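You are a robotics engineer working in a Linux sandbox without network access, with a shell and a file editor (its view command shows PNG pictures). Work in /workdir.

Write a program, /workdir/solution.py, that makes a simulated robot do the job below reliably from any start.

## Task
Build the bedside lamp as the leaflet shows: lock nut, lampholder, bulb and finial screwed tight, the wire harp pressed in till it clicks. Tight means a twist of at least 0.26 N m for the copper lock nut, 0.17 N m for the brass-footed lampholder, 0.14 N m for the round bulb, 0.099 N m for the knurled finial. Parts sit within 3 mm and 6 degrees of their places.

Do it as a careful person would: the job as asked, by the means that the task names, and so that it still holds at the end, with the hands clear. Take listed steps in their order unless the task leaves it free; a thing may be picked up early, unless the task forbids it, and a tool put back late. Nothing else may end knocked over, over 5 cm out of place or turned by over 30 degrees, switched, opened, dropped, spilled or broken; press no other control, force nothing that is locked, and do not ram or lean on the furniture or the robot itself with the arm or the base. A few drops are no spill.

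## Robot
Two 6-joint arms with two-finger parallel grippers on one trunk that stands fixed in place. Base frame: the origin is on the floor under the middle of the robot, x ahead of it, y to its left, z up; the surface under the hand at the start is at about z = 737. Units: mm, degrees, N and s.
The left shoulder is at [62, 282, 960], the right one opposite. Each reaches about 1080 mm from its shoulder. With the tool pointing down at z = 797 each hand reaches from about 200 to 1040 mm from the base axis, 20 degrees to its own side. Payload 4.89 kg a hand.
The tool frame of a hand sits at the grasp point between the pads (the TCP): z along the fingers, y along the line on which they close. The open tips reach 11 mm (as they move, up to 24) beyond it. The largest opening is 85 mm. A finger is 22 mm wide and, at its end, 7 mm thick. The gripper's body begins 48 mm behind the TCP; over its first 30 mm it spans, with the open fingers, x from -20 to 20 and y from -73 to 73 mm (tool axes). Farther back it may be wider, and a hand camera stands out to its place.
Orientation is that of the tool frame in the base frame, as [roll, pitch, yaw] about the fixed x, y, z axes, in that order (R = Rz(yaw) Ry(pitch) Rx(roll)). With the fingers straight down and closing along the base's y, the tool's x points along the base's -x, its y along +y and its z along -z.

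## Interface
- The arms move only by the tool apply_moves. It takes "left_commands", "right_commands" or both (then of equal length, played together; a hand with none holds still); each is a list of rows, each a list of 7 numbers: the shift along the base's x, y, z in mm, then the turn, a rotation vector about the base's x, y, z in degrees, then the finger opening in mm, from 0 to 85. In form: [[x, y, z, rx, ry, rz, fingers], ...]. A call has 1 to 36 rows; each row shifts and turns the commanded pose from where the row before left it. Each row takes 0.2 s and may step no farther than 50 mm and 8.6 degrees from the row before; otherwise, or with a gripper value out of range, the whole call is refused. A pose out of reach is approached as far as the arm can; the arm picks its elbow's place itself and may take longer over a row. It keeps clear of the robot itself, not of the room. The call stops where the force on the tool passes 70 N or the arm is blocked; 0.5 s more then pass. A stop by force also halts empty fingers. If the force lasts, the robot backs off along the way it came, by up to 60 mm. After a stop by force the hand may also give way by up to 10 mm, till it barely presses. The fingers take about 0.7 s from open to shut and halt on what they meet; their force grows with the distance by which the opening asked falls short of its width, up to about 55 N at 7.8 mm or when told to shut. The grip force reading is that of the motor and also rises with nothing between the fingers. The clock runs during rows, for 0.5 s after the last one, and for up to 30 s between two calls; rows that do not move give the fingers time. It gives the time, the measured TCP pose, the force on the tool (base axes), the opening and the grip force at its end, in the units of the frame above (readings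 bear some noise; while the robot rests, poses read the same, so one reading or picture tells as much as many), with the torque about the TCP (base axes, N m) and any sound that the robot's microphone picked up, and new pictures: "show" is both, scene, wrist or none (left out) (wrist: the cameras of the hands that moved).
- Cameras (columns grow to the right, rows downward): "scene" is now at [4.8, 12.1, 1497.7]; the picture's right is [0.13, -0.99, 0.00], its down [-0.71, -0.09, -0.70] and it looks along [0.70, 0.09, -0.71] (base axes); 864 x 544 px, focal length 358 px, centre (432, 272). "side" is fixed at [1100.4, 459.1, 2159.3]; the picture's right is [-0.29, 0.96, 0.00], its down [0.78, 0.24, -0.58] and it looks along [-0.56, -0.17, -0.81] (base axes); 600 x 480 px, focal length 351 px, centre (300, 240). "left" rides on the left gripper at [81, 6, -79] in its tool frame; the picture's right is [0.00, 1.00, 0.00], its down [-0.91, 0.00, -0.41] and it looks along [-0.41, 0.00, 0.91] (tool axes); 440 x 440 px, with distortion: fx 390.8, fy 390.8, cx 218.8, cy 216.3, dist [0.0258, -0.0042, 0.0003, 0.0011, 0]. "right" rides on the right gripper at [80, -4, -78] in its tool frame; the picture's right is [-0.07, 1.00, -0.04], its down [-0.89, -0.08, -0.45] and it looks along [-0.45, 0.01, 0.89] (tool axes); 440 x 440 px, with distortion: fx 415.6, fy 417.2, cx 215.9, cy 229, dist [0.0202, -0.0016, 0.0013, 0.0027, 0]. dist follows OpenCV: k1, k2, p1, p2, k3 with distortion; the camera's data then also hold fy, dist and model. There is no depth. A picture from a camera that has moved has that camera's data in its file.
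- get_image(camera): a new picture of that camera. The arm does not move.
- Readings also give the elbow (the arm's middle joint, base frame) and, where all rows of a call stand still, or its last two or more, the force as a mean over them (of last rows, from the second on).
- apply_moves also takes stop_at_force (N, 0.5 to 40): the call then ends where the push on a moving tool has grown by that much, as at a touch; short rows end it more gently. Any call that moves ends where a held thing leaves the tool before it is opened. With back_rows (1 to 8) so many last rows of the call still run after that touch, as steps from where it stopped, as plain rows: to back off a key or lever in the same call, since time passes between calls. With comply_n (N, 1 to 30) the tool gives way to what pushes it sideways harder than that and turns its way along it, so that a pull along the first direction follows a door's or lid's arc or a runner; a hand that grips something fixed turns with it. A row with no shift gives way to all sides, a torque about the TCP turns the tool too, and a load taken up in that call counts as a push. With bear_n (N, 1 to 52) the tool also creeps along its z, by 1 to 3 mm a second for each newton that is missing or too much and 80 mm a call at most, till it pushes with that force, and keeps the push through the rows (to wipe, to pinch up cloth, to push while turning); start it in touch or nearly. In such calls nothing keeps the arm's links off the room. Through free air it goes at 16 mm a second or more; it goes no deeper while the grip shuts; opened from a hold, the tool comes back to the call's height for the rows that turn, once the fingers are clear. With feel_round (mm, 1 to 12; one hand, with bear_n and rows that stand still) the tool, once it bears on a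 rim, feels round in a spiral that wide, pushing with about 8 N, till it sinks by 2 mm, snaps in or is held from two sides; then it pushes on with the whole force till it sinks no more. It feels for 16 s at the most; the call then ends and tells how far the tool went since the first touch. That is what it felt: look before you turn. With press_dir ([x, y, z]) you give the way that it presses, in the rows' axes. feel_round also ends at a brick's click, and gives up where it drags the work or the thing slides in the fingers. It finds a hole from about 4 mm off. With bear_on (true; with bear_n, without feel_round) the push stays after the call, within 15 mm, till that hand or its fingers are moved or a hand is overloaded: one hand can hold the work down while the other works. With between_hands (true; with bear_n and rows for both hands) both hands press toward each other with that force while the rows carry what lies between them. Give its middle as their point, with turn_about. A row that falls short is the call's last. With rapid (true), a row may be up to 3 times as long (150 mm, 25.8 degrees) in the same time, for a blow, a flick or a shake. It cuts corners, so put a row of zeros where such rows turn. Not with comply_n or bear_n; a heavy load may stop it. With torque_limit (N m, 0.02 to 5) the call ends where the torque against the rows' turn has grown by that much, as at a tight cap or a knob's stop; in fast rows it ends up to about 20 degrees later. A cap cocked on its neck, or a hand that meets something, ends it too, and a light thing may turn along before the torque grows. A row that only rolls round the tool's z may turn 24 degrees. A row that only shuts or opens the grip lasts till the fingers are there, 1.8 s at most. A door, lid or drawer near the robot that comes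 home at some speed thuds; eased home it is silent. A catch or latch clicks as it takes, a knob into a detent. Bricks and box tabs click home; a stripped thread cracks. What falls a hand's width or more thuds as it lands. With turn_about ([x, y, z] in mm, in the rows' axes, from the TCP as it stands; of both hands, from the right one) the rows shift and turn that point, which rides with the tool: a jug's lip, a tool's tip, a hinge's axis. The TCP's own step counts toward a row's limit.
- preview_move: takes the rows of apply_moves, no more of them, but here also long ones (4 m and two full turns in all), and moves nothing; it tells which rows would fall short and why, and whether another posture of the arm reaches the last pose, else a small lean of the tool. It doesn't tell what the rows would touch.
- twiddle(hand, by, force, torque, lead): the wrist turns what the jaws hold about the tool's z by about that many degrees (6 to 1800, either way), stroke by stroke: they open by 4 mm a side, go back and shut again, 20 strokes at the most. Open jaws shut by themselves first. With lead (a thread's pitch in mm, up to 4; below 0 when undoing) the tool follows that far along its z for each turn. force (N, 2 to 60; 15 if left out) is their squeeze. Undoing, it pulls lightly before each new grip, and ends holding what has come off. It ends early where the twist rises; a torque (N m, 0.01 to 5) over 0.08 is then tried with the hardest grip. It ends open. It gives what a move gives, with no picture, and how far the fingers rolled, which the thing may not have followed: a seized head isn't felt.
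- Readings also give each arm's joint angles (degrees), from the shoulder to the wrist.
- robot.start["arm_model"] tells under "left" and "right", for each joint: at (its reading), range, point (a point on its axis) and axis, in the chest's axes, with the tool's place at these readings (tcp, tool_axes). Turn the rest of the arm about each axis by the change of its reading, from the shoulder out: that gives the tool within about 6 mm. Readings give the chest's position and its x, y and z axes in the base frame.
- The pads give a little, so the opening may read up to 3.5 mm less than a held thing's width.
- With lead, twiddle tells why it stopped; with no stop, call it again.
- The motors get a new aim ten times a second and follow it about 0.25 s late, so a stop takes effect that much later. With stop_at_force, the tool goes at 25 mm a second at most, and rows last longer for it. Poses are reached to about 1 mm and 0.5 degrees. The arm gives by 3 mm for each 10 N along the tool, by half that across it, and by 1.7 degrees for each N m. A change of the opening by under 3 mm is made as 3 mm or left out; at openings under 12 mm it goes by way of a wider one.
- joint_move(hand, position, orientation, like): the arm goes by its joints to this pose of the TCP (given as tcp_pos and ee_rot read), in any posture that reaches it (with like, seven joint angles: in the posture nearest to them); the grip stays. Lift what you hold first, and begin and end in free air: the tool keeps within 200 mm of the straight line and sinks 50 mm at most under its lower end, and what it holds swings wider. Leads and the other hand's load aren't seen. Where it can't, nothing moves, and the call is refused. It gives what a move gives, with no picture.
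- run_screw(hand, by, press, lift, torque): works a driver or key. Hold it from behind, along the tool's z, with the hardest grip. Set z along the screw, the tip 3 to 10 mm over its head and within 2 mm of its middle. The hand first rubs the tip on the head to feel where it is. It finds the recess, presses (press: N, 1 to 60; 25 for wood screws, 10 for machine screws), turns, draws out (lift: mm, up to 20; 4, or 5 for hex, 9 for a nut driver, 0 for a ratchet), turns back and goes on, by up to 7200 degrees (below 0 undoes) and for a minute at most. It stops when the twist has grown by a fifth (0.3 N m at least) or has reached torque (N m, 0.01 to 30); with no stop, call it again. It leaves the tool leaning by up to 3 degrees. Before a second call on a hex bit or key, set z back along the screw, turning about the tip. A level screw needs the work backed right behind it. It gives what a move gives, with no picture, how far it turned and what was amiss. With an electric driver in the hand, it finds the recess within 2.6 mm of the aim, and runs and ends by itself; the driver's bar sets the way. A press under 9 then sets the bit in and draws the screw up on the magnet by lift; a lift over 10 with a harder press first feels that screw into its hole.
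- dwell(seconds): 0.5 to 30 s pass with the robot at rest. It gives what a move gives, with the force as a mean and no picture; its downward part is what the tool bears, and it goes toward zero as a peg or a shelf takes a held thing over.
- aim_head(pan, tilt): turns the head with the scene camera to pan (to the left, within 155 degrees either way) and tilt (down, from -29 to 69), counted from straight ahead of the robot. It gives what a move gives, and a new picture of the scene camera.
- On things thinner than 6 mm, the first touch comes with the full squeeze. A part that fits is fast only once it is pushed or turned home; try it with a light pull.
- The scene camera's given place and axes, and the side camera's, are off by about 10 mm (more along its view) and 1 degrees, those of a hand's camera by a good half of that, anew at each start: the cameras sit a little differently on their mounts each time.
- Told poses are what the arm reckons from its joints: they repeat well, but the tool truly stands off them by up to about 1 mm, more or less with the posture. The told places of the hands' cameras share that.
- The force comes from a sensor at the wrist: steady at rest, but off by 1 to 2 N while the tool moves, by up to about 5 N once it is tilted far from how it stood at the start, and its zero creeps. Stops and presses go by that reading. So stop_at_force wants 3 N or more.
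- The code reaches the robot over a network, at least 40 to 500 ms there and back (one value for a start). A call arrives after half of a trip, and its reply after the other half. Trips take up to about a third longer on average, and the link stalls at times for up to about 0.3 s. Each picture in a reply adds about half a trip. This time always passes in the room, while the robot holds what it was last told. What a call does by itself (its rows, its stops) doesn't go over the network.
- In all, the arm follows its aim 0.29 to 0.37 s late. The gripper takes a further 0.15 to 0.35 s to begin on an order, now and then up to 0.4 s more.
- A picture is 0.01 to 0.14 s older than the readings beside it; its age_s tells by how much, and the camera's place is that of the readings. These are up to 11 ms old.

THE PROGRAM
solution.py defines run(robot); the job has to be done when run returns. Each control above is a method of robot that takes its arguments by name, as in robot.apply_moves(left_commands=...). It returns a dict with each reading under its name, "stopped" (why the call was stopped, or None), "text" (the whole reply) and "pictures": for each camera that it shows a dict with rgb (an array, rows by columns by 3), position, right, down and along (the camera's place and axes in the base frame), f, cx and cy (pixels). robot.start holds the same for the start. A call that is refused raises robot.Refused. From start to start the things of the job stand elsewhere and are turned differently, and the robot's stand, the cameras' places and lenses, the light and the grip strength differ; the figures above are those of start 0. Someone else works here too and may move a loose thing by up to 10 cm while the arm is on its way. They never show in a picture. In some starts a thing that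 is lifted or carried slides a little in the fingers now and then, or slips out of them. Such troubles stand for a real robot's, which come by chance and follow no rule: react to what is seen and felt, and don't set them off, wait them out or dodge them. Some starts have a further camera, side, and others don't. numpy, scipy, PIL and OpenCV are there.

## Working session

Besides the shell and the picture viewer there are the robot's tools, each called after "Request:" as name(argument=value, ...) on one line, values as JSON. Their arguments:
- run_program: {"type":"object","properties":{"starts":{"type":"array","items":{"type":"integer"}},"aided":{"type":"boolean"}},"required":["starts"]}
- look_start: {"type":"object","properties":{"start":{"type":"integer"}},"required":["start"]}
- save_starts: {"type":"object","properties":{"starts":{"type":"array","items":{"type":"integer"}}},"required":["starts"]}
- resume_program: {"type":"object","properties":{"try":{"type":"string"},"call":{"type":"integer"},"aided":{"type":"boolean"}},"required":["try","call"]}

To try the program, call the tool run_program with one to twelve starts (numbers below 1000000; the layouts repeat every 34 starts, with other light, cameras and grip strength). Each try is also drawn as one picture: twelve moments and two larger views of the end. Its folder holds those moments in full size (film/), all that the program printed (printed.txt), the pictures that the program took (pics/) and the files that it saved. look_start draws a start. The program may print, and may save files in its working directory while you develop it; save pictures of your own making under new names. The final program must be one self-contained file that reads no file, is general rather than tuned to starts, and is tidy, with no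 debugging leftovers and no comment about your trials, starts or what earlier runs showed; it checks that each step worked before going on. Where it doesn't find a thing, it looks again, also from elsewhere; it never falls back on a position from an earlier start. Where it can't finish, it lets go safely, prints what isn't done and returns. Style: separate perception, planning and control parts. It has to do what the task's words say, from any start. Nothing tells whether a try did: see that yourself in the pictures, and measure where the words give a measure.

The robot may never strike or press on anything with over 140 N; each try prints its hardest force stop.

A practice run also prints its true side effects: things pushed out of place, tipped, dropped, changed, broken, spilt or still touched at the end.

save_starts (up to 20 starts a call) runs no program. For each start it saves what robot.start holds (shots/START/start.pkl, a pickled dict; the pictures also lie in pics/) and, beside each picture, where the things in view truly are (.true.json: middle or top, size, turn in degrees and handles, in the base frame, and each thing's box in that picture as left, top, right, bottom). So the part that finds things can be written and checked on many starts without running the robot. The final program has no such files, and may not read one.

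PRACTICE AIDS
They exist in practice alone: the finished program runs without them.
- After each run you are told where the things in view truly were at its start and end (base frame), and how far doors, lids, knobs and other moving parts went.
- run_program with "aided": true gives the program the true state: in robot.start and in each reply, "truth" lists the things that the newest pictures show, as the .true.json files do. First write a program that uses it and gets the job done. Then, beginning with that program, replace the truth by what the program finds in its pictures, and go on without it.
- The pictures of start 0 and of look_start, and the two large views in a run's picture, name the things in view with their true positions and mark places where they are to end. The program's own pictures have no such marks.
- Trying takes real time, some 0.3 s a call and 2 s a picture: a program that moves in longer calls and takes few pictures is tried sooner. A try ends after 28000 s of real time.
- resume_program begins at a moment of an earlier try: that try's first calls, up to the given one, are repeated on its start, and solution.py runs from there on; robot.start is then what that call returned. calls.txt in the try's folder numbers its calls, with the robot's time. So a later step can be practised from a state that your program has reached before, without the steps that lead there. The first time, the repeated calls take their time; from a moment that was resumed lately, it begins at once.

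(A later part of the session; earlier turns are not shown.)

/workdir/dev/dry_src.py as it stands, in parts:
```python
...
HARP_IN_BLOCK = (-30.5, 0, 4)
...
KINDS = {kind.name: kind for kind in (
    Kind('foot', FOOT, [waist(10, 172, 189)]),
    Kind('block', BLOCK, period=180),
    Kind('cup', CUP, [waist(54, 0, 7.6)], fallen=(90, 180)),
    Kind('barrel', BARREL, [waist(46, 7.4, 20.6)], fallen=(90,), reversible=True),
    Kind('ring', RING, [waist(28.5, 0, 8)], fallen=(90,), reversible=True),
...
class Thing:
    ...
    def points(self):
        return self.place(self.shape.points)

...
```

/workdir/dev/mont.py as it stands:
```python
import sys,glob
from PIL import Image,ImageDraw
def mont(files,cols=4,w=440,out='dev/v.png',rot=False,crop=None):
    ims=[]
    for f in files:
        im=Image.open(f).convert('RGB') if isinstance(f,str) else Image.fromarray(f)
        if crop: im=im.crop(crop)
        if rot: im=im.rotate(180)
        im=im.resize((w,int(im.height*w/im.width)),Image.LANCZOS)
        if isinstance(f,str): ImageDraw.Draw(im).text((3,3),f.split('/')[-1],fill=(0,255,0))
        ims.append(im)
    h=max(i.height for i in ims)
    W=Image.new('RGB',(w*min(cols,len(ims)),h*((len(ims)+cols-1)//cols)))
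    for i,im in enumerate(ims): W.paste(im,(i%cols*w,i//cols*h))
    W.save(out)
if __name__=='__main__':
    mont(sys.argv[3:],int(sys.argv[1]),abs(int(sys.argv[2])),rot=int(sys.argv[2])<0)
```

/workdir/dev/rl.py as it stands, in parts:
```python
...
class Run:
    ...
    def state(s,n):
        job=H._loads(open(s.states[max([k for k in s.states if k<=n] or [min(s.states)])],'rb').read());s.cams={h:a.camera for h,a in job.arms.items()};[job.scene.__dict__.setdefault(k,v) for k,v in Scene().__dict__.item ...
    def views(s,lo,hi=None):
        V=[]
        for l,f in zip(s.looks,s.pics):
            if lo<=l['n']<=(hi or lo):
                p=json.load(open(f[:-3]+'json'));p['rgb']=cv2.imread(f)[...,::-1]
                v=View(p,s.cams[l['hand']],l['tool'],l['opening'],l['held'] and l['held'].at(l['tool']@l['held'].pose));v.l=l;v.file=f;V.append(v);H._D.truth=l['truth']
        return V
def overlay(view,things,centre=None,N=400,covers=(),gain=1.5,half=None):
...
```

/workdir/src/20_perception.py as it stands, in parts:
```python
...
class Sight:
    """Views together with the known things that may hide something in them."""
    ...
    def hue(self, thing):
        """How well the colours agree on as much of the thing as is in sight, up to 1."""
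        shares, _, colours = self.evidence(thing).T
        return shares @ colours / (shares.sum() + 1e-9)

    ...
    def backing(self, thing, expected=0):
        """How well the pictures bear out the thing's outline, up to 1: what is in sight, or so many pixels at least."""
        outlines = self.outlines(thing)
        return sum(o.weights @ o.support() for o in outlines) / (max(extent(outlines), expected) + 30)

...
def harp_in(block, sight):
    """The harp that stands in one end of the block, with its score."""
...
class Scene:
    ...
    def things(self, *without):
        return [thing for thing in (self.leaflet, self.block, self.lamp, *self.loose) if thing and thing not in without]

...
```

View /workdir/runs/033_start79/film/04_145s.png

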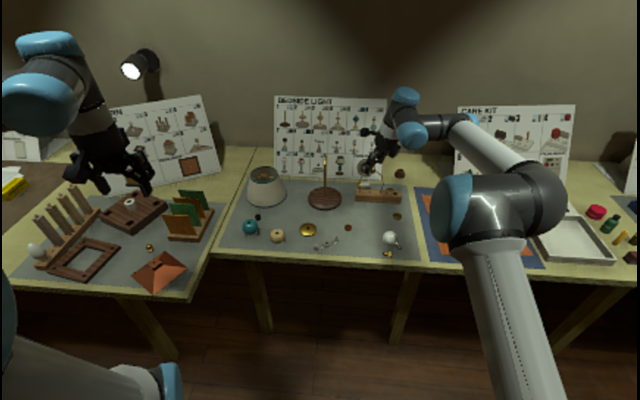

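```bash
cd /workdir; grep -n "^SURE\|LIKELY *=\|CONFIRMED *=\|BACKED *=\|LIKELY," src/20_perception.py | head; sed -n '/^def resting_freedom/,$p' src/20_perception.py
```

```text
7:LIKELY, SURE = 0.14, 0.42  # scores from which a find counts at all, and from which it needs no second look
8:CONFIRMED = 0.26  # the score wanted of a close look
9:BACKED = 0.18  # the backing wanted of a thing that is known to be near
10:WELL_BACKED = 0.3  # and of one that may be missing
def resting_freedom(thing):
    """The ways in which a thing that rests on the table can be placed; a lying harp may be propped up by its legs."""
    if thing.lying and (thing.kind.rolls or thing.kind.name == 'harp'):
        rise, tilt = (4, 20) if thing.kind.rolls else (0.5, 5)
        return Freedom((6, 6, rise), (tilt, tilt, 15), pivot=thing.handle)
    tilt = slight_tilt(thing) * thing.lying
    return Freedom((6, 6, 0.5), (tilt, tilt, 15 if thing.lying or thing.kind.period else 0))


def roll_evidence(sight, thing):
    return sight.detail(thing) + (sight.ribbing(thing) if thing.kind.name == 'bulb' else 0)


def best_roll(sight, thing, table):
    """A sphere turned about its centre till its cap or bore lies where the pictures show one."""
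    views = sorted(sight.of(thing), key=lambda pair: -Outline(thing, *pair).weights.sum())[:6]
    sight = Sight([view for view, _ in views], sight.others)

    def merit(guess):
        return roll_evidence(sight, guess) + 0.1 * (abs(guess.tilt - thing.kind.rests[0]) < 3)

    def rolled(yaw, tilt):
        return thing.at(thing.pose.turned(swing(thing.pose.axis, turn(Z * yaw) @ turn(Y * tilt) @ Z), thing.handle))

    best = [(merit(thing), thing)]
    for tilt in thing.kind.rolls:
        guesses = [rolled(yaw, tilt) for yaw in np.arange(0, 360, 5 / max(np.sin(np.radians(tilt)), 0.01))]
        best += [(merit(guess), guess) for guess in guesses if guess.pose.p[2] > table - 3]
        best = sorted(best, key=first)[-3:]
        if best[-1][0] > 2:
            break
    return max((rolled(bearing(guess.pose.axis) + yaw, guess.tilt + tilt)
                for _, guess in best for yaw in (0, -2, 2) for tilt in (0, -3, 3)), key=merit)


class Search:
    """Looks through some views for things that rest on the table, beside those already known."""

    def __init__(self, views, known):
        self.sight = Sight(views)
        self.scanners = [Scanner(view) for view in views if view.pose.axis[2] < -0.7]
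        for thing in known:
            self.claim(thing)

    def claim(self, thing):
        self.sight.others.append(thing)
        for scanner in self.scanners:
            scanner.blank(thing)

    def find(self, kind, scene, tilts, freedom=None, hints=()):
        """The likeliest thing of this kind in the views, with its score; (0, None) if there is none."""
        guesses = [guess for scanner in self.scanners for guess in scanner.guesses(kind, scene, tilts)]
        taken = {*self.sight.others, *scene.loose, *(thing for thing in scene.mistaken if thing.kind is kind)}

        def free(thing):
            return not any(overlap(thing, other) for other in taken)

        guesses = [guess for guess in guesses if free(guess[1])]
        score, found = 0, None
        for rank, starts in enumerate([hints, *itertools.islice(gather(guesses, 20 if freedom else 7), 9)]):
            if rank > 3 and score > SURE:
                break
            for start in starts:
                thing = self.sight.fit(start, freedom or resting_freedom(start), (9, 5, 2.5, 1.5)[not freedom:])
                score, found = max((score, found), (self.sight.score(thing), thing), key=first)
        if score > LIKELY and kind.rolls and any(tilts):
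            found = best_roll(self.sight, found, scene.table)
        if score > LIKELY and 180 in tilts:
            found = self.sight.either_way_up(found, resting_freedom(found), margin=0)
        return score, found


def gather(guesses, within):
    """Groups of unlike guesses for one place, the place with the most votes first."""
    def unlike(a, b):
        return length(a.p - b.p) > 2.5 or not np.allclose(a.R, b.R)

    guesses = sorted(guesses, key=first, reverse=True)
    while guesses:
        votes = np.array([merit for merit, _ in guesses]) ** 2
        centres = np.array([thing.handle if thing.kind.rolls else thing.middle for _, thing in guesses])
        apart = cdist(centres, centres)
        gaps = apart[((apart < within) @ votes + votes).argmax()]
        starts = []
        for (_, thing), gap in zip(guesses, gaps):
            if gap < within and all(unlike(thing.pose, other.pose) for other in starts):
                starts.append(thing)
        yield starts[:4]
        guesses = [guess for guess, gap in zip(guesses, gaps) if gap > within + 3]


def harp_in(block, sight):
    """The harp that stands in one end of the block, with its score."""
    fits = []
    for yaw in (0, 180):
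        pose = block.pose @ Pose(R=turn(Z * yaw)) @ Pose(np.array(HARP_IN_BLOCK) * block.scale)
        fits.append(sight.fit(Thing(KINDS['harp'], pose, block.scale), Freedom((2, 2, 1), (2, 2, 2), pivot=pose.p)))
    return max(((sight.score(thing), thing) for thing in fits), key=first)


def find_leaflet(spots, table):
    """The leaning sheet on which most of the spots lie, a little oversized, or None."""
    spots = spots[(spots[:, 2] > table + 15) & (spots[:, 2] < table + LEAFLET_LENGTH)]
    if len(spots) < 30:
        return None
    a, b, c = spots[np.random.default_rng(0).integers(len(spots), size=(3, 200))]
    normals = unit(np.cross(b - a, c - a))
    on = abs(spots @ normals.T - (a * normals).sum(1)) < 4 * (length(normals) > 0.5)
    spots = spots[on[:, on.sum(0).argmax()]]
    spots = spots[length(spots - np.median(spots, axis=0)) < LEAFLET_LENGTH]
    middle = spots.mean(0)
    normal = np.linalg.svd(spots - middle, full_matrices=False)[2][2]
    normal *= np.sign(normal[2])
    across = unit(np.cross(Z, normal))
    up = np.cross(normal, across)
    low, high = np.percentile((spots - middle) @ across, [1, 99])
    foot = middle + across * (low + high) / 2 + up * (table - middle[2]) / max(up[2], 0.3)
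    half = (high - low) / 2 + 30
    sheet = Shape(box((-half, 0, -3), (half, LEAFLET_LENGTH, 0), 'white'))
    return Thing(Kind('leaflet', sheet), Pose(foot, np.c_[across, up, normal]), 1.0)


def adjust(camera, views, things, known):
    """Fits the camera's mount together with the places of upright things, the table's height and
    the kit's scale; returns the last two."""
    things = list(things)
    sights = [Sight(views, [other for other in known if other is not thing]) for thing in things]
    spread = np.r_[[2] * 3, np.radians([0.3] * 3), 5, 0.03, [3] * (2 * len(things))]
    moved = np.zeros(len(spread))
    for reach in (3.5, 2.5, 1.5, 1.5):
        rows = []
        for i, (thing, sight) in enumerate(zip(things, sights)):
            for outline in sight.outlines(thing):
                eye, pull, (gaps, trust) = outline.view.pose, outline.pull(), outline.gaps(reach)
                own = np.zeros((len(pull), len(things), 2))
                own[:, i] = pull[:, :2]
                rows.append(np.c_[-pull @ eye.R, np.cross(pull, outline.points - eye.p) @ eye.R, pull[:, 2],
                                  ((outline.points - thing.pose.p) * pull).sum(1), own.reshape(len(pull), -1),
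                                  gaps, trust * outline.weights / np.sqrt(outline.weights.sum() + 100)])
        if not rows:
            break
        rows = np.vstack(rows)
        step = robust_step(rows[:, :-2] * spread, rows[:, -2], rows[:, -1], reach / 2.5, moved)
        moved += step
        step = step * spread
        camera.mount = camera.mount @ Pose(step[:3], turn(np.degrees(step[3:6])))
        things = [Thing(thing.kind, thing.pose.shifted(np.r_[shift, step[6]]), thing.scale * (1 + step[7]))
                  for thing, shift in zip(things, step[8:].reshape(-1, 2))]
    return things[0].pose.p[2], things[0].scale


def overlap(a, b):
    """Whether the two things would stand in each other. The harp's bow may lie round anything."""
    if length(a.middle - b.middle) > a.reach + b.reach:
        return False
    small, large = sorted((a, b), key=lambda thing: thing.reach * (thing.kind.name != 'harp'))
    core = small.handle if small.kind.name == 'harp' else small.middle
    depth = cv2.pointPolygonTest(large.footprint, tuple(core[:2]), True)
    return depth > (14 if KINDS['bulb'] in (a.kind, b.kind) else -2)


class Scene:
    """What is known of the table: the loose parts, the lamp as far as it is built and the fixtures."""

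    def __init__(self):
        self.table, self.scale = 737, 0.975  # first guesses, till they are measured
        self.leaflet = self.block = self.lamp = None
        self.mounted = None  # the part of the present step, once it is or may be on the lamp
        self.loose = []
        self.mistaken = []  # finds that a close look did not bear out
        self.fumbled = []  # tool poses at which a grasp has failed
        self.surroundings = None  # height map of what stands beside the kit
        self.site = None  # where the lamp is about to be moved
        self.waiting_arm = None  # posture of an arm that holds something aside

    def things(self, *without):
        return [thing for thing in (self.leaflet, self.block, self.lamp, *self.loose) if thing and thing not in without]

    @property
    def bench(self):
        """The frame of the work place."""
        return Pose(self.block.pose.p, turn(Z * wrap(bearing(self.block.pose.R[:, 1]), 180)))

    def may_hold_parts(self, point, margin=0):
        """Whether the point is on this kit's part of the bench and not behind its leaflet."""
        across, _, before = self.leaflet.pose.inverse(point) if self.leaflet else (0, 0, 0)
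        if before < -margin - 15 and abs(across) < self.leaflet.reach / 2:
            return False
        if not self.block:
            return abs(across) < 470 + margin and 420 - margin < point[0] < 1150 + margin
        place = self.bench.inverse(point)[:2]
        return (place > OWN_BENCH[0] - margin).all() and (place < OWN_BENCH[1] + margin).all()

    def swap(self, old, new):
        self.loose = [thing for thing in self.loose if thing is not old] + ([new] if new else [])

    @contextmanager
    def trying(self, tool):
        """Keeps the tool pose in mind as a bad one unless what is tried goes well."""
        self.fumbled.append(tool)
        yield
        self.fumbled.remove(tool)

    def refine(self, by_camera):
        """Settles the cameras' mounts, the table's height and the kit's scale, and fits everything anew."""
        standing = [self.lamp] + [thing for thing in self.loose if not thing.lying and thing.kind.period != 180]
        table, scale = np.mean([adjust(camera, own, standing, self.things()) for camera, own in by_camera.items()], 0)
        views = [view for own in by_camera.values() for view in own]

        def anew(thing):
            start = Thing(thing.kind, thing.pose.shifted(Z * (table - self.table)), scale / APPARENT_SCALE)
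            return Sight(views, self.things(thing)).fit(start, resting_freedom(thing))

        self.lamp, self.block, *self.loose = [anew(thing) for thing in (self.lamp, self.block, *self.loose)]
        self.table, self.scale = table, scale / APPARENT_SCALE

    def on_lamp(self, kind, height, yaw=0.0):
        """A part of this kind on the lamp's axis, at a nominal height."""
        place = np.r_[self.lamp.pose.p[:2], self.lamp.pose.p[2] + height * self.scale]
        return Thing(kind, Pose(place, self.lamp.pose.R @ turn(Z * yaw)), self.scale)

    def lamp_with(self, kind, height, axes):
        """The lamp with one more part. The first part that isn't round gives the lamp its heading."""
        lamp = self.lamp
        pose = lamp.pose if lamp.kind.period else Pose(lamp.pose.p, turn(Z * bearing(axes[:, 0])))
        part = kind.shape.solid(Pose(Z * height, turn(Z * bearing(pose.R.T @ axes[:, 0]))))
        return Thing(replace(lamp.kind, shape=Shape(lamp.shape.solid(), part), period=lamp.kind.period or kind.period),
                     pose, lamp.scale)


def sight_resting(sight, thing):
    """The thing as it is seen to rest at about the place expected, or None if it isn't there."""
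    freedom = resting_freedom(thing)
    turns = np.minimum(freedom.turn, (slight_tilt(thing), slight_tilt(thing), 10))
    backing, seen = sight.track(thing, replace(freedom, shift=(6, 6, 0.5), turn=turns))
    rolled_on = thing.rolled and length(seen.handle - thing.handle) > 3
    return sight.either_way_up(seen, freedom) if backing > BACKED and not rolled_on else None


def comes_to_rest(thing, table):
    """How a part that is let go on the table ends: one that leans a little rocks upright, a harp lies flat."""
    if thing.tilt < 35:
        pose = thing.pose.turned(swing(thing.pose.axis, Z), thing.points[thing.points[:, 2].argmin()])
        return thing.at(Pose(np.r_[pose.p[:2], table], pose.R))
    if thing.kind.name == 'harp':
        flat = turn(Z * (bearing(thing.pose.axis) + 90)) @ turn(X * thing.kind.fallen[0])
        thing = thing.at(Pose(thing.pose.p, flat @ turn(Z * 180 * (flat[:, 0] @ thing.pose.R[:, 0] < 0))))
    return thing.resting(np.r_[thing.middle[:2], table])


def find_on_lamp(sight, scene, step, felt):
    """The step's part at the height on the lamp that the views bear out best; None if it is neither felt nor seen."""
    kind = step.kind
    heights = np.arange(step.seat, step.entry + 2, 2.0)
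    yaws = {'harp': (0,), 'shade': (30, 90), 'saddle': range(0, 180, 5)}.get(kind.name, (0,))
    guesses = [scene.on_lamp(kind, height, yaw) for height in heights for yaw in yaws]
    part = max(guesses, key=lambda guess: sight.backing(guess) * (0.3 + sight.hue(guess)))
    sway = 3 if kind.name in ('harp', 'shade') else 0.5
    turns = (sway, sway, 8 if kind.period else 0)
    freedom = Freedom((0.7, 0.7, 2), turns, pivot=part.place(Z * part.shape.height))
    part = sight.fit(part, freedom)
    if not felt:
        part = sight.either_way_up(part, freedom, margin=0.03 * sits_right(scene, step, part))
    return part if sight.backing(part) > (BACKED / 2 if felt else WELL_BACKED) else None


def sits_right(scene, step, part, home=False):
    """Whether the part is down where it should be once it is set on, or screwed home."""
    place = scene.on_lamp(step.kind, step.seat if home else step.landing)
    return part is not None and part.tilt < 7 and part.pose.p[2] < place.pose.p[2] + 3


def centre_on_lamp(sight, scene, part):
    """The part on the lamp, placed by fitting both together; the lamp's place is updated too."""
    both = scene.lamp_with(part.kind, (part.pose.p[2] - scene.lamp.pose.p[2]) / scene.scale, part.pose.R)
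    scene.lamp = scene.lamp.at(locate_lamp(sight, both)[1].pose)
    part = part.at(Pose(np.r_[scene.lamp.pose.p[:2], part.pose.p[2]]))
    return sight.fit(part, Freedom((0.5, 0.5, 1)))


def locate_lamp(sight, lamp):
    """The lamp fitted to the views, with its backing. It keeps its heading, which most views don't show."""
    return sight.track(lamp, Freedom((4, 4, 0.7)), good=0.3, tries=6)


def turn_to_saddle(sight, lamp):
    """The lamp turned to the heading that its saddle shows, or None if no heading stands out."""
    def turned(yaw):
        return lamp.at(lamp.pose @ Pose(R=turn(Z * yaw)))

    def saddle_on(whole):
        return Thing(KINDS['saddle'], Pose(whole.place(Z * SADDLE_SEAT), whole.pose.R), whole.scale)

    def beside(whole):
        return Sight(sight.views, [*sight.others, whole])

    yaws = np.arange(-90, 90, 3)
    backings = np.array([beside(whole).backing(saddle_on(whole), 300) for whole in map(turned, yaws)])
    yaw = yaws[backings.argmax()]
    saddle = beside(turned(yaw)).fit(saddle_on(turned(yaw)), Freedom((0.7, 0.7, 1), (0, 0, 3)))
    rival = backings[abs(wrap(yaws - yaw, 180)) > 15].max()
    if beside(turned(yaw)).backing(saddle, 300) < max(BACKED, rival + 0.1):
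        return None
    return turned(bearing(lamp.pose.R.T @ saddle.pose.R[:, 0]))


def locate_hanging(sight, harp):
    """The harp that hangs from a hand, in which it may have swivelled, with its backing."""
    top = harp.place(Z * HARP_TOP)
    guesses = [harp.at(harp.pose.turned(turn(harp.pose.axis * yaw), top)) for yaw in range(-24, 25, 6)]
    fits = [sight.fit(guess, Freedom((2, 2, 2), (3, 3, 5), pivot=top), (8, 4, 2.5, 1.5)) for guess in guesses]
    return max(((sight.backing(fit), fit) for fit in fits), key=first)


def locate_held(views, held):
    """The pose in the hand of what it holds, with its backing.

    It may have slid between the pads or swivelled, but the less it has moved, the likelier a fit is.
    One camera tells little of the distance, so a small change of that is discounted.
    """
    def merit(fit):
        slide, swivel = fit.handle - held.handle, turn_vector(fit.pose.R @ held.pose.R.T)
        nearer = np.clip(-slide @ ray - 1, 0, 1.2 if held.kind.rolls else np.inf)
        return sight.backing(fit, expected) - 0.006 * (length(slide) + length(swivel) + 8 * nearer)

    def refit(pose):
        start = held.at(pose)
        return sight.fit(start, replace(freedom, turn=(sway, 2, sway), pivot=start.handle), (8, 4, 2.5, 1.5))

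    sight = Sight(view.from_tool() for view in views)
    expected = extent(sight.outlines(held))
    if expected < 160 * len(views):
        return 0, held
    ray = unit((held.handle - sight.views[0].pose.p) * [1, 0, 1])
    sway = 5 if held.kind.rolls or held.kind.period else 0.7
    freedom = Freedom((3, 1, 2), (sway, 7, sway), 0.005, np.c_[np.cross(Y, ray), Y, ray], held.handle)
    slides = [turn(Y * angle) @ ray * way for way in (4, 8) for angle in range(0, 360, 30)]
    found = max(sight.track(held, freedom)[1], *map(refit, [held.pose, *map(held.pose.shifted, slides)]), key=merit)
    if held.kind.name == 'harp':
        swivels = [turn([0, nod, 0]) @ turn(found.pose.axis * yaw) for nod in (-4, 0, 4) for yaw in range(-15, 16, 5)]
        found = max(found, *(refit(found.pose.turned(swivel, found.handle)) for swivel in swivels), key=merit)
    doubt = np.clip(0.7 * (found.handle - held.handle) @ ray, -1.5, 1)
    return sight.backing(found), found.at(found.pose.shifted(-doubt * ray))
```

```bash
cd /workdir; grep -h "find harp" runs/02[5-9]*/log.txt runs/03*/log.txt | cut -c1-110 | head -60; sed -n '/^class Sight/,/^class Scanner/p' src/20_perception.py
```

```text
52 130 < find harp 0.42 harp mid[901.1 -106.9 812.2] tilt1.6 dir-91 ERR[0.1 0.1 1.2] Ttilt1 Tyaw-91.0 (2.5s)
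615 1232 < find harp 0.03 harp mid[939.8 119.2 747.9] tilt85.5 dir118 ERR[0.8 -3.8 1.9] Ttilt86 Tyaw31.0 (2.1s
615 1232 < find harp 0.03 harp mid[939.8 119.2 747.9] tilt85.5 dir118 ERR[0.8 -3.8 1.9] Ttilt86 Tyaw31.0 (2.1s
654 1288 < find harp 0.45 harp mid[938.9 123.6 747.8] tilt86.9 dir120 ERR[-0.1 0.6 1.8] Ttilt86 Tyaw31.0 (12.2
47 98 < find harp 0.24 harp mid[872.6 -33.3 799.3] tilt1.6 dir-87 ERR[0.6 1.7 0.3] Ttilt1 Tyaw-87.0 (4.4s)
55 132 < find harp 0.32 harp mid[886.1 -10.7 804] tilt2.1 dir-85 ERR[-0.9 2.3 1] Ttilt1 Tyaw-85.0 (2.5s)
761 1574 < find harp 0.07 harp mid[815.5 -179.9 745.4] tilt85.9 dir3 ERR[-58.5 -141.9 1.4] Ttilt86 Tyaw-160.0 
761 1574 < find harp 0.07 harp mid[815.5 -179.9 745.4] tilt85.9 dir3 ERR[-58.5 -141.9 1.4] Ttilt86 Tyaw-160.0 
800 1639 < find harp 0.09 harp mid[943.9 -196.3 745.4] tilt85.6 dir-95 ERR[69.9 -158.3 1.4] Ttilt86 Tyaw-160.0
800 1639 < find harp 0.09 harp mid[943.9 -196.3 745.4] tilt85.6 dir-95 ERR[69.9 -158.3 1.4] Ttilt86 Tyaw-160.0
805 1679 < find harp 0.04 harp mid[630.7 -211.8 745.5] tilt85.4 dir177 ERR[-243.3 -173.8 1.5] Ttilt86 Tyaw-160
805 1679 < find harp 0.04 harp mid[630.7 -211.8 745.5] tilt85.4 dir177 ERR[-243.3 -173.8 1.5] Ttilt86 Tyaw-160
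809 1690 < find harp 0.03 harp mid[957.7 -294.4 745.5] tilt85.9 dir95 ERR[83.7 -256.4 1.5] Ttilt86 Tyaw-160.0 
809 1690 < find harp 0.03 harp mid[957.7 -294.4 745.5] tilt85.9 dir95 ERR[83.7 -256.4 1.5] Ttilt86 Tyaw-160.0 
813 1700 < find harp 0.00 None (0.0s)
813 1700 < find harp 0.00 None (0.0s)
817 1706 < find harp 0.03 harp mid[617.1 -165.3 745.4] tilt85.8 dir-90 ERR[-256.9 -127.3 1.4] Ttilt86 Tyaw-160
817 1706 < find harp 0.03 harp mid[617.1 -165.3 745.4] tilt85.8 dir-90 ERR[-256.9 -127.3 1.4] Ttilt86 Tyaw-160
821 1719 < find harp 0.06 harp mid[943.1 -167 745.5] tilt86.0 dir-96 ERR[69.1 -129 1.5] Ttilt86 Tyaw-160.0 (2.
821 1719 < find harp 0.06 harp mid[943.1 -167 745.5] tilt86.0 dir-96 ERR[69.1 -129 1.5] Ttilt86 Tyaw-160.0 (2.
825 1730 < find harp 0.00 None (0.0s)
825 1730 < find harp 0.00 None (0.0s)
830 1743 < find harp 0.00 None (2.2s)
830 1743 < find harp 0.00 None (2.2s)
834 1762 < find harp 0.04 harp mid[939.1 111.3 745.5] tilt85.8 dir97 ERR[65.1 149.3 1.5] Ttilt86 Tyaw-160.0 (1
834 1762 < find harp 0.04 harp mid[939.1 111.3 745.5] tilt85.8 dir97 ERR[65.1 149.3 1.5] Ttilt86 Tyaw-160.0 (1
838 1773 < find harp 0.00 None (0.0s)
838 1773 < find harp 0.00 None (0.0s)
842 1783 < find harp 0.02 harp mid[641.7 286.6 745.3] tilt85.2 dir91 ERR[-232.3 324.6 1.3] Ttilt86 Tyaw-160.0 
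842 1783 < find harp 0.02 harp mid[641.7 286.6 745.3] tilt85.2 dir91 ERR[-232.3 324.6 1.3] Ttilt86 Tyaw-160.0 
846 1797 < find harp 0.03 harp mid[776.4 249.3 802] tilt0.0 dir21 ERR[-97.6 287.3 58] Ttilt86 Tyaw-160.0 (2.3s
846 1797 < find harp 0.03 harp mid[776.4 249.3 802] tilt0.0 dir21 ERR[-97.6 287.3 58] Ttilt86 Tyaw-160.0 (2.3s
850 1807 < find harp 0.00 None (0.0s)
850 1807 < find harp 0.00 None (0.0s)
854 1814 < find harp 0.06 harp mid[629.2 406.8 745.5] tilt85.6 dir179 ERR[-244.8 444.8 1.5] Ttilt86 Tyaw-160.0
854 1814 < find harp 0.06 harp mid[629.2 406.8 745.5] tilt85.6 dir179 ERR[-244.8 444.8 1.5] Ttilt86 Tyaw-160.0
858 1825 < find harp 0.07 harp mid[876 474.7 745.4] tilt86.4 dir180 ERR[2 512.7 1.4] Ttilt86 Tyaw-160.0 (2.3s)
858 1825 < find harp 0.07 harp mid[876 474.7 745.4] tilt86.4 dir180 ERR[2 512.7 1.4] Ttilt86 Tyaw-160.0 (2.3s)
862 1835 < find harp 0.00 None (0.0s)
862 1835 < find harp 0.00 None (0.0s)
900 1896 < find harp 0.08 harp mid[944.1 -196.3 745.4] tilt85.6 dir-95 ERR[70.1 -158.3 1.4] Ttilt86 Tyaw-160.0
900 1896 < find harp 0.08 harp mid[944.1 -196.3 745.4] tilt85.6 dir-95 ERR[70.1 -158.3 1.4] Ttilt86 Tyaw-160.0
905 1936 < find harp 0.04 harp mid[649.8 -207.3 745.4] tilt85.9 dir176 ERR[-224.2 -169.3 1.4] Ttilt86 Tyaw-160
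905 1936 < find harp 0.04 harp mid[649.8 -207.3 745.4] tilt85.9 dir176 ERR[-224.2 -169.3 1.4] Ttilt86 Tyaw-160
909 1946 < find harp 0.02 harp mid[934 -208.2 745.4] tilt86.0 dir-48 ERR[60 -170.2 1.4] Ttilt86 Tyaw-160.0 (1.
909 1946 < find harp 0.02 harp mid[934 -208.2 745.4] tilt86.0 dir-48 ERR[60 -170.2 1.4] Ttilt86 Tyaw-160.0 (1.
913 1956 < find harp 0.00 None (0.0s)
913 1956 < find harp 0.00 None (0.0s)
917 1962 < find harp 0.07 harp mid[619.4 -174 745.4] tilt85.4 dir-92 ERR[-254.6 -136 1.4] Ttilt86 Tyaw-160.0 (
917 1962 < find harp 0.07 harp mid[619.4 -174 745.4] tilt85.4 dir-92 ERR[-254.6 -136 1.4] Ttilt86 Tyaw-160.0 (
921 1975 < find harp 0.07 harp mid[943.7 -167 745.4] tilt85.9 dir-95 ERR[69.7 -129 1.4] Ttilt86 Tyaw-160.0 (2.
921 1975 < find harp 0.07 harp mid[943.7 -167 745.4] tilt85.9 dir-95 ERR[69.7 -129 1.4] Ttilt86 Tyaw-160.0 (2.
925 1985 < find harp 0.00 None (0.0s)
925 1985 < find harp 0.00 None (0.0s)
930 1998 < find harp 0.00 None (2.6s)
930 1998 < find harp 0.00 None (2.7s)
934 2018 < find harp 0.04 harp mid[940.3 112.9 745.5] tilt85.8 dir95 ERR[66.3 150.9 1.5] Ttilt86 Tyaw-160.0 (1
934 2018 < find harp 0.04 harp mid[940.3 112.9 745.5] tilt85.8 dir95 ERR[66.3 150.9 1.5] Ttilt86 Tyaw-160.0 (1
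938 2029 < find harp 0.00 None (0.0s)
938 2029 < find harp 0.00 None (0.0s)
class Sight:
    """Views together with the known things that may hide something in them."""

    def __init__(self, views, others=()):
        self.views, self.others, self._covers = list(views), list(others), {}

    def of(self, thing):
        """The views that may show the thing, each with the covers that may lie before it."""
        for view in self.views:
            if view.frames(thing):
                eye = view.pose.p
                ray = unit(thing.middle - eye)
                before = [other for other in self.others
                          if length(np.cross(other.middle - eye, ray)) < other.reach + thing.reach]
                for other in before:
                    if (view, other) not in self._covers:
                        self._covers[view, other] = Cover(other, view)
                yield view, view.covers + [self._covers[view, other] for other in before]

    def fit(self, thing, freedom, reaches=(4, 2.5, 1.5)):
        """The thing moved so that its outline lies on the edges of the pictures."""
        spread = np.r_[freedom.shift, np.radians(freedom.turn), freedom.scale]
        pivot = thing.middle if freedom.pivot is None else freedom.pivot
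        moved = np.zeros(7)
        for reach in reaches:
            outlines = self.outlines(thing)
            for _ in range(2 if outlines else 0):
                rows = []
                for outline in outlines:
                    outline.follow(thing)
                    gaps, trust = outline.gaps(reach)
                    pull = outline.pull()
                    levers = np.where(outline.on_sphere(thing)[:, None], thing.handle, outline.points) - pivot
                    rows.append(np.c_[pull @ freedom.axes, np.cross(levers, pull) @ freedom.axes,
                                      ((outline.points - thing.pose.p) * pull).sum(1), gaps, trust * outline.weights])
                rows = np.vstack(rows)
                step = robust_step(rows[:, :7] * spread, rows[:, 7], rows[:, 8] / 8, reach / 2.5, moved)
                moved += step
                step = step * spread
                shift = freedom.axes @ step[:3]
                pose = thing.pose.turned(turn(freedom.axes @ np.degrees(step[3:6])), pivot).shifted(shift)
                thing, pivot = Thing(thing.kind, pose, thing.scale * (1 + step[6])), pivot + shift
        return thing

    def evidence(self, thing):
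        """For each view: how much of the thing is in sight, how well edges agree, how well colours agree."""
        rows = []
        for view, covers in self.of(thing):
            outline = Outline(thing, view, covers)
            points, areas, paints = facing_skin(thing, view)
            pixels, seen = in_sight(thing, view, points, covers)
            if len(outline.points) > 5 and seen.sum() > 3:
                colours = agreement(sample(view.tones, pixels[seen]), paints[seen])
                rows.append(((areas[seen].sum() / areas.sum()) ** 2, outline.weakest_support(),
                             np.average(colours, weights=areas[seen])))
        return np.array(rows).reshape(-1, 3)

    def hue(self, thing):
        """How well the colours agree on as much of the thing as is in sight, up to 1."""
        shares, _, colours = self.evidence(thing).T
        return shares @ colours / (shares.sum() + 1e-9)

    def outlines(self, thing):
        outlines = [Outline(thing, view, covers) for view, covers in self.of(thing)]
        return [outline for outline in outlines if len(outline.points) > 5]

    def backing(self, thing, expected=0):
        """How well the pictures bear out the thing's outline, up to 1: what is in sight, or so many pixels at least."""
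        outlines = self.outlines(thing)
        return sum(o.weights @ o.support() for o in outlines) / (max(extent(outlines), expected) + 30)

    def detail(self, thing):
        """The evidence for a sphere's cap or bore: above 0 if their edges show, below if they should but don't."""
        return sum((o.weights * ~o.on_sphere(thing)) @ (o.support() - 0.05) for o in self.outlines(thing)) / 100

    def ribbing(self, bulb):
        """The like evidence for the ribs of the thread on the bulb's cap, in the views that can resolve them."""
        heights, total = np.linspace(2.5, 16.5, 30, endpoint=False), 0
        for view, covers in self.of(bulb):
            facing = bearing(bulb.pose.inverse(view.pose.p))
            lines = np.array([CAP_RADIUS * heading(facing + yaw) + np.outer(heights, Z) for yaw in range(-45, 46, 15)])
            pixels, seen = in_sight(bulb, view, bulb.place(lines.reshape(-1, 3)), covers)
            pixels, seen = pixels.reshape(len(lines), -1, 2), seen.reshape(len(lines), -1)
            span = pixels[:, -1:] - pixels[:, :1]
            slopes = sum(sample(slope, pixels)[..., 0] * unit(span)[..., k] for k, slope in enumerate(view.slopes))
            slopes *= seen / np.hypot(slopes, 1.5)
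            waves = 2 * abs(slopes @ np.exp(2j * np.pi * heights / CAP_PITCH)) ** 2 / np.maximum(seen.sum(1), 18)
            regularity = waves.sum() / ((slopes ** 2).sum() + 0.03 * seen.sum() + 1e-9)
            total += seen.mean() * np.clip((length(span).mean() - 18) / 10, 0, 1) * (regularity - 0.1)
        return total

    def track(self, thing, freedom, good=0.4, tries=10):
        """Like fit, but also from other starts within the freedom until a fit is good; with its backing.

        A fit gains nothing by turning faint edges out of sight.
        """
        expected = extent(self.outlines(thing))
        fitted = self.fit(thing, freedom)
        merit, best = self.backing(fitted, expected) + 0.02, fitted
        chance = np.random.default_rng(0).normal(size=(tries, 6)) * np.r_[freedom.shift, freedom.turn]
        for jump in [np.zeros(6), *chance]:
            pivot = thing.middle if freedom.pivot is None else freedom.pivot
            start = thing.pose.turned(turn(freedom.axes @ jump[3:]), pivot).shifted(freedom.axes @ jump[:3])
            fitted = self.fit(thing.at(start), freedom, (12, 6, 3, 1.5))
            merit, best = max((merit, best), (self.backing(fitted, expected), fitted), key=first)
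            if merit > good:
                break
        return self.backing(best), best

    def either_way_up(self, thing, freedom, margin=0.04):
        """The thing, or the thing turned over if it can rest so and that scores better by the margin."""
        if 180 not in thing.kind.fallen or abs(wrap(thing.tilt, 90)) > 7:
            return thing
        over = self.fit(thing.flipped(), freedom, (8, 4, 2.5, 1.5))
        return over if self.score(over) > self.score(thing) + margin else thing

    def score(self, thing):
        """How sure it is that the thing is there, from 0 to about 0.9."""
        shares, edges, colours = self.evidence(thing).T
        return shares @ (np.maximum(edges, 0) * (0.25 + 0.75 * colours)) / (shares.sum() + 0.15) / thing.kind.contrast


def robust_step(slopes, gaps, weights, tolerance, moved):
    """Least squares that discounts stray gaps, with a unit prior on the sum of all steps."""
    step = np.zeros(slopes.shape[1])
    for width in (3 * tolerance, 1.5 * tolerance, tolerance, tolerance):
        weighted = slopes.T * (weights / (1 + ((gaps - slopes @ step) / width) ** 2) ** 2)
        step = np.linalg.solve(weighted @ slopes + np.eye(len(step)), weighted @ gaps - moved)
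    return step


def calibrate(camera, views):
    """Finds the camera's mounting error from spots seen in several views; returns the spots in space."""
    sift = cv2.SIFT_create(900, contrastThreshold=0.015)
    spots = []
    for view in views:
        grey = cv2.cvtColor(view.rgb, cv2.COLOR_RGB2GRAY)
        grey = cv2.convertScaleAbs(grey, alpha=200 / max(np.percentile(grey, 99), 20))
        keys, marks = sift.detectAndCompute(grey, cv2.erode(view.clear, np.ones((25, 25))))
        if len(keys) > 8:
            spots.append((view.told, view.rays(np.array([key.pt for key in keys]) - 0.25), marks))
    pairs = [(i, j, spots[i][1][best.queryIdx], spots[j][1][best.trainIdx])
             for i, j in itertools.combinations(range(len(spots)), 2) if length(spots[i][0].p - spots[j][0].p) > 30
             for best, second in cv2.BFMatcher().knnMatch(spots[i][2], spots[j][2], k=2)
             if best.distance < 0.72 * second.distance]
    if len(pairs) < 40:
        return np.zeros((0, 3))
    first, second, rays_a, rays_b = map(np.array, zip(*pairs))
    axes, places = np.array([s[0].R for s in spots]), np.array([s[0].p for s in spots])

    def crossing(error):
        """By how many pixels each pair of rays misses, where it crosses and how far ahead."""
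        R, p = axes @ turn(error[3:]), places + axes @ error[:3]
        a, b = np.einsum('nij,nj->ni', R[first], rays_a), np.einsum('nij,nj->ni', R[second], rays_b)
        normal, base = np.cross(a, b), p[second] - p[first]
        size = length(normal) + 1e-9
        ta, tb = ((np.cross(base, ray) * normal).sum(1) / size ** 2 for ray in (b, a))
        miss = (base * normal).sum(1) / size / np.hypot(ta, tb) * views[0].focal[0]
        return miss, p[first] + a * ta[:, None], np.minimum(ta, tb)

    error = np.zeros(6)
    miss, _, ahead = crossing(error)
    likely = (abs(miss) < 25) & (ahead > 80)
    for tolerance in (4, 1.2, 0.4):
        error = least_squares(lambda e: np.r_[crossing(e)[0][likely], e / [20, 20, 25, 2, 2, 2]],
                              error, loss='cauchy', f_scale=tolerance).x
    camera.mount = Pose(error[:3], turn(error[3:]))
    miss, points, ahead = crossing(error)
    return points[(abs(miss) < 0.6) & (ahead > 80)]


def hues(colour):
    """Log colours as log(red/green), log(blue/green) and log brightness."""
    return colour @ np.array([[1, 0, 0.33], [-1, -1, 0.5], [0, 1, 0.17]], 'f')


def balance(camera, views):
    """Takes the commonest near-neutral colour in the views, the mat's, for the camera's grey."""
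    colours = np.vstack([cv2.blur(view.colour, (5, 5))[::6, ::6][view.clear[::6, ::6] > 0] for view in views])
    tints = hues(colours)[:, :2]
    near = cdist(tints[::len(tints) // 200], tints) < 0.04
    votes = near.sum(1) * np.exp(-(length(tints[::len(tints) // 200]) / 0.4) ** 2)
    camera.grey = np.median(colours[near[votes.argmax()]], axis=0)


def agreement(seen, paints):
    """How well hues agree with materials, from 0 to 1. Gloss and shade change a tint's strength most."""
    wanted = np.array(list(MATERIALS.values()), 'f')[paints]
    off = seen - wanted
    strength = length(wanted[..., :2])
    paler = (off[..., :2] * wanted[..., :2]).sum(-1) / strength
    other = (off[..., :2] ** 2).sum(-1) - paler ** 2
    distance = paler ** 2 / (0.045 ** 2 + (0.3 * strength) ** 2) + other / (0.03 + 0.05 * strength) ** 2
    return np.exp(-(distance + (off[..., 2] / 0.45) ** 2) / 16)


def resting_axes(kind, tilts):
    """The orientations to try for a kind that rests at these tilts."""
    for tilt in tilts:
        period = (kind.period or 1) if tilt in (0, 180) else 360
        step = np.clip(450 / kind.shape.reach, 6, 30) * (2 if kind.rolls else 1)
        for yaw in np.arange(0, period, step):
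            yield turn(Z * yaw) @ turn(X * tilt)


def evenly(weights, count):
    """Indices of so many samples, spread by their weights."""
    return np.searchsorted(np.cumsum(weights), (np.arange(count) + 0.5) / count * weights.sum())


class Scanner:
```

```bash
cd /workdir; cat > /tmp/t.py <<'E'
import sys; sys.path.insert(0,'dev')
from rl import *
R=Run('033_start79'); job=R.state(425); sc=job.scene
print([t.kind.name for t in sc.loose],[t.kind.name for t in sc.mistaken])
harp=[t for t in sc.mistaken+sc.loose if t.kind.name=='harp'][0]
V=R.views(51,55)
s=Sight(V,sc.things(harp))
sco,h=harp_in(sc.block,s); print(sco,s.backing(h),s.hue(h),h.middle, h.points[:,2].max()-sc.table, KINDS['harp'].shape.height, KINDS['shade'].shape.height,HARP_IN_BLOCK)
V2=R.views(1,38); s2=Sight(V2,sc.things(harp)); sco,h2=harp_in(sc.block,s2); print(sco,s2.backing(h2),s2.hue(h2))
mont([overlay(v,[],centre=h.middle,half=90) for v in V]+[overlay(v,[h],half=90) for v in V],3,400)
E
dev/py /tmp/t.py
```

```text
['shade', 'cup', 'barrel', 'ball', 'cone', 'nut', 'ring', 'ring', 'saddle', 'sleeve', 'finial', 'lampholder', 'bulb'] ['harp']
0.18960491407951097 0.3286247827689957 0.7677283643429481 [ 901.49 -106.24  813.91] 143.98984401974474 135.0 96.0 (-30.5, 0, 4)
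0.42246558710976423 0.6171361719745546 0.8083763486025333
```

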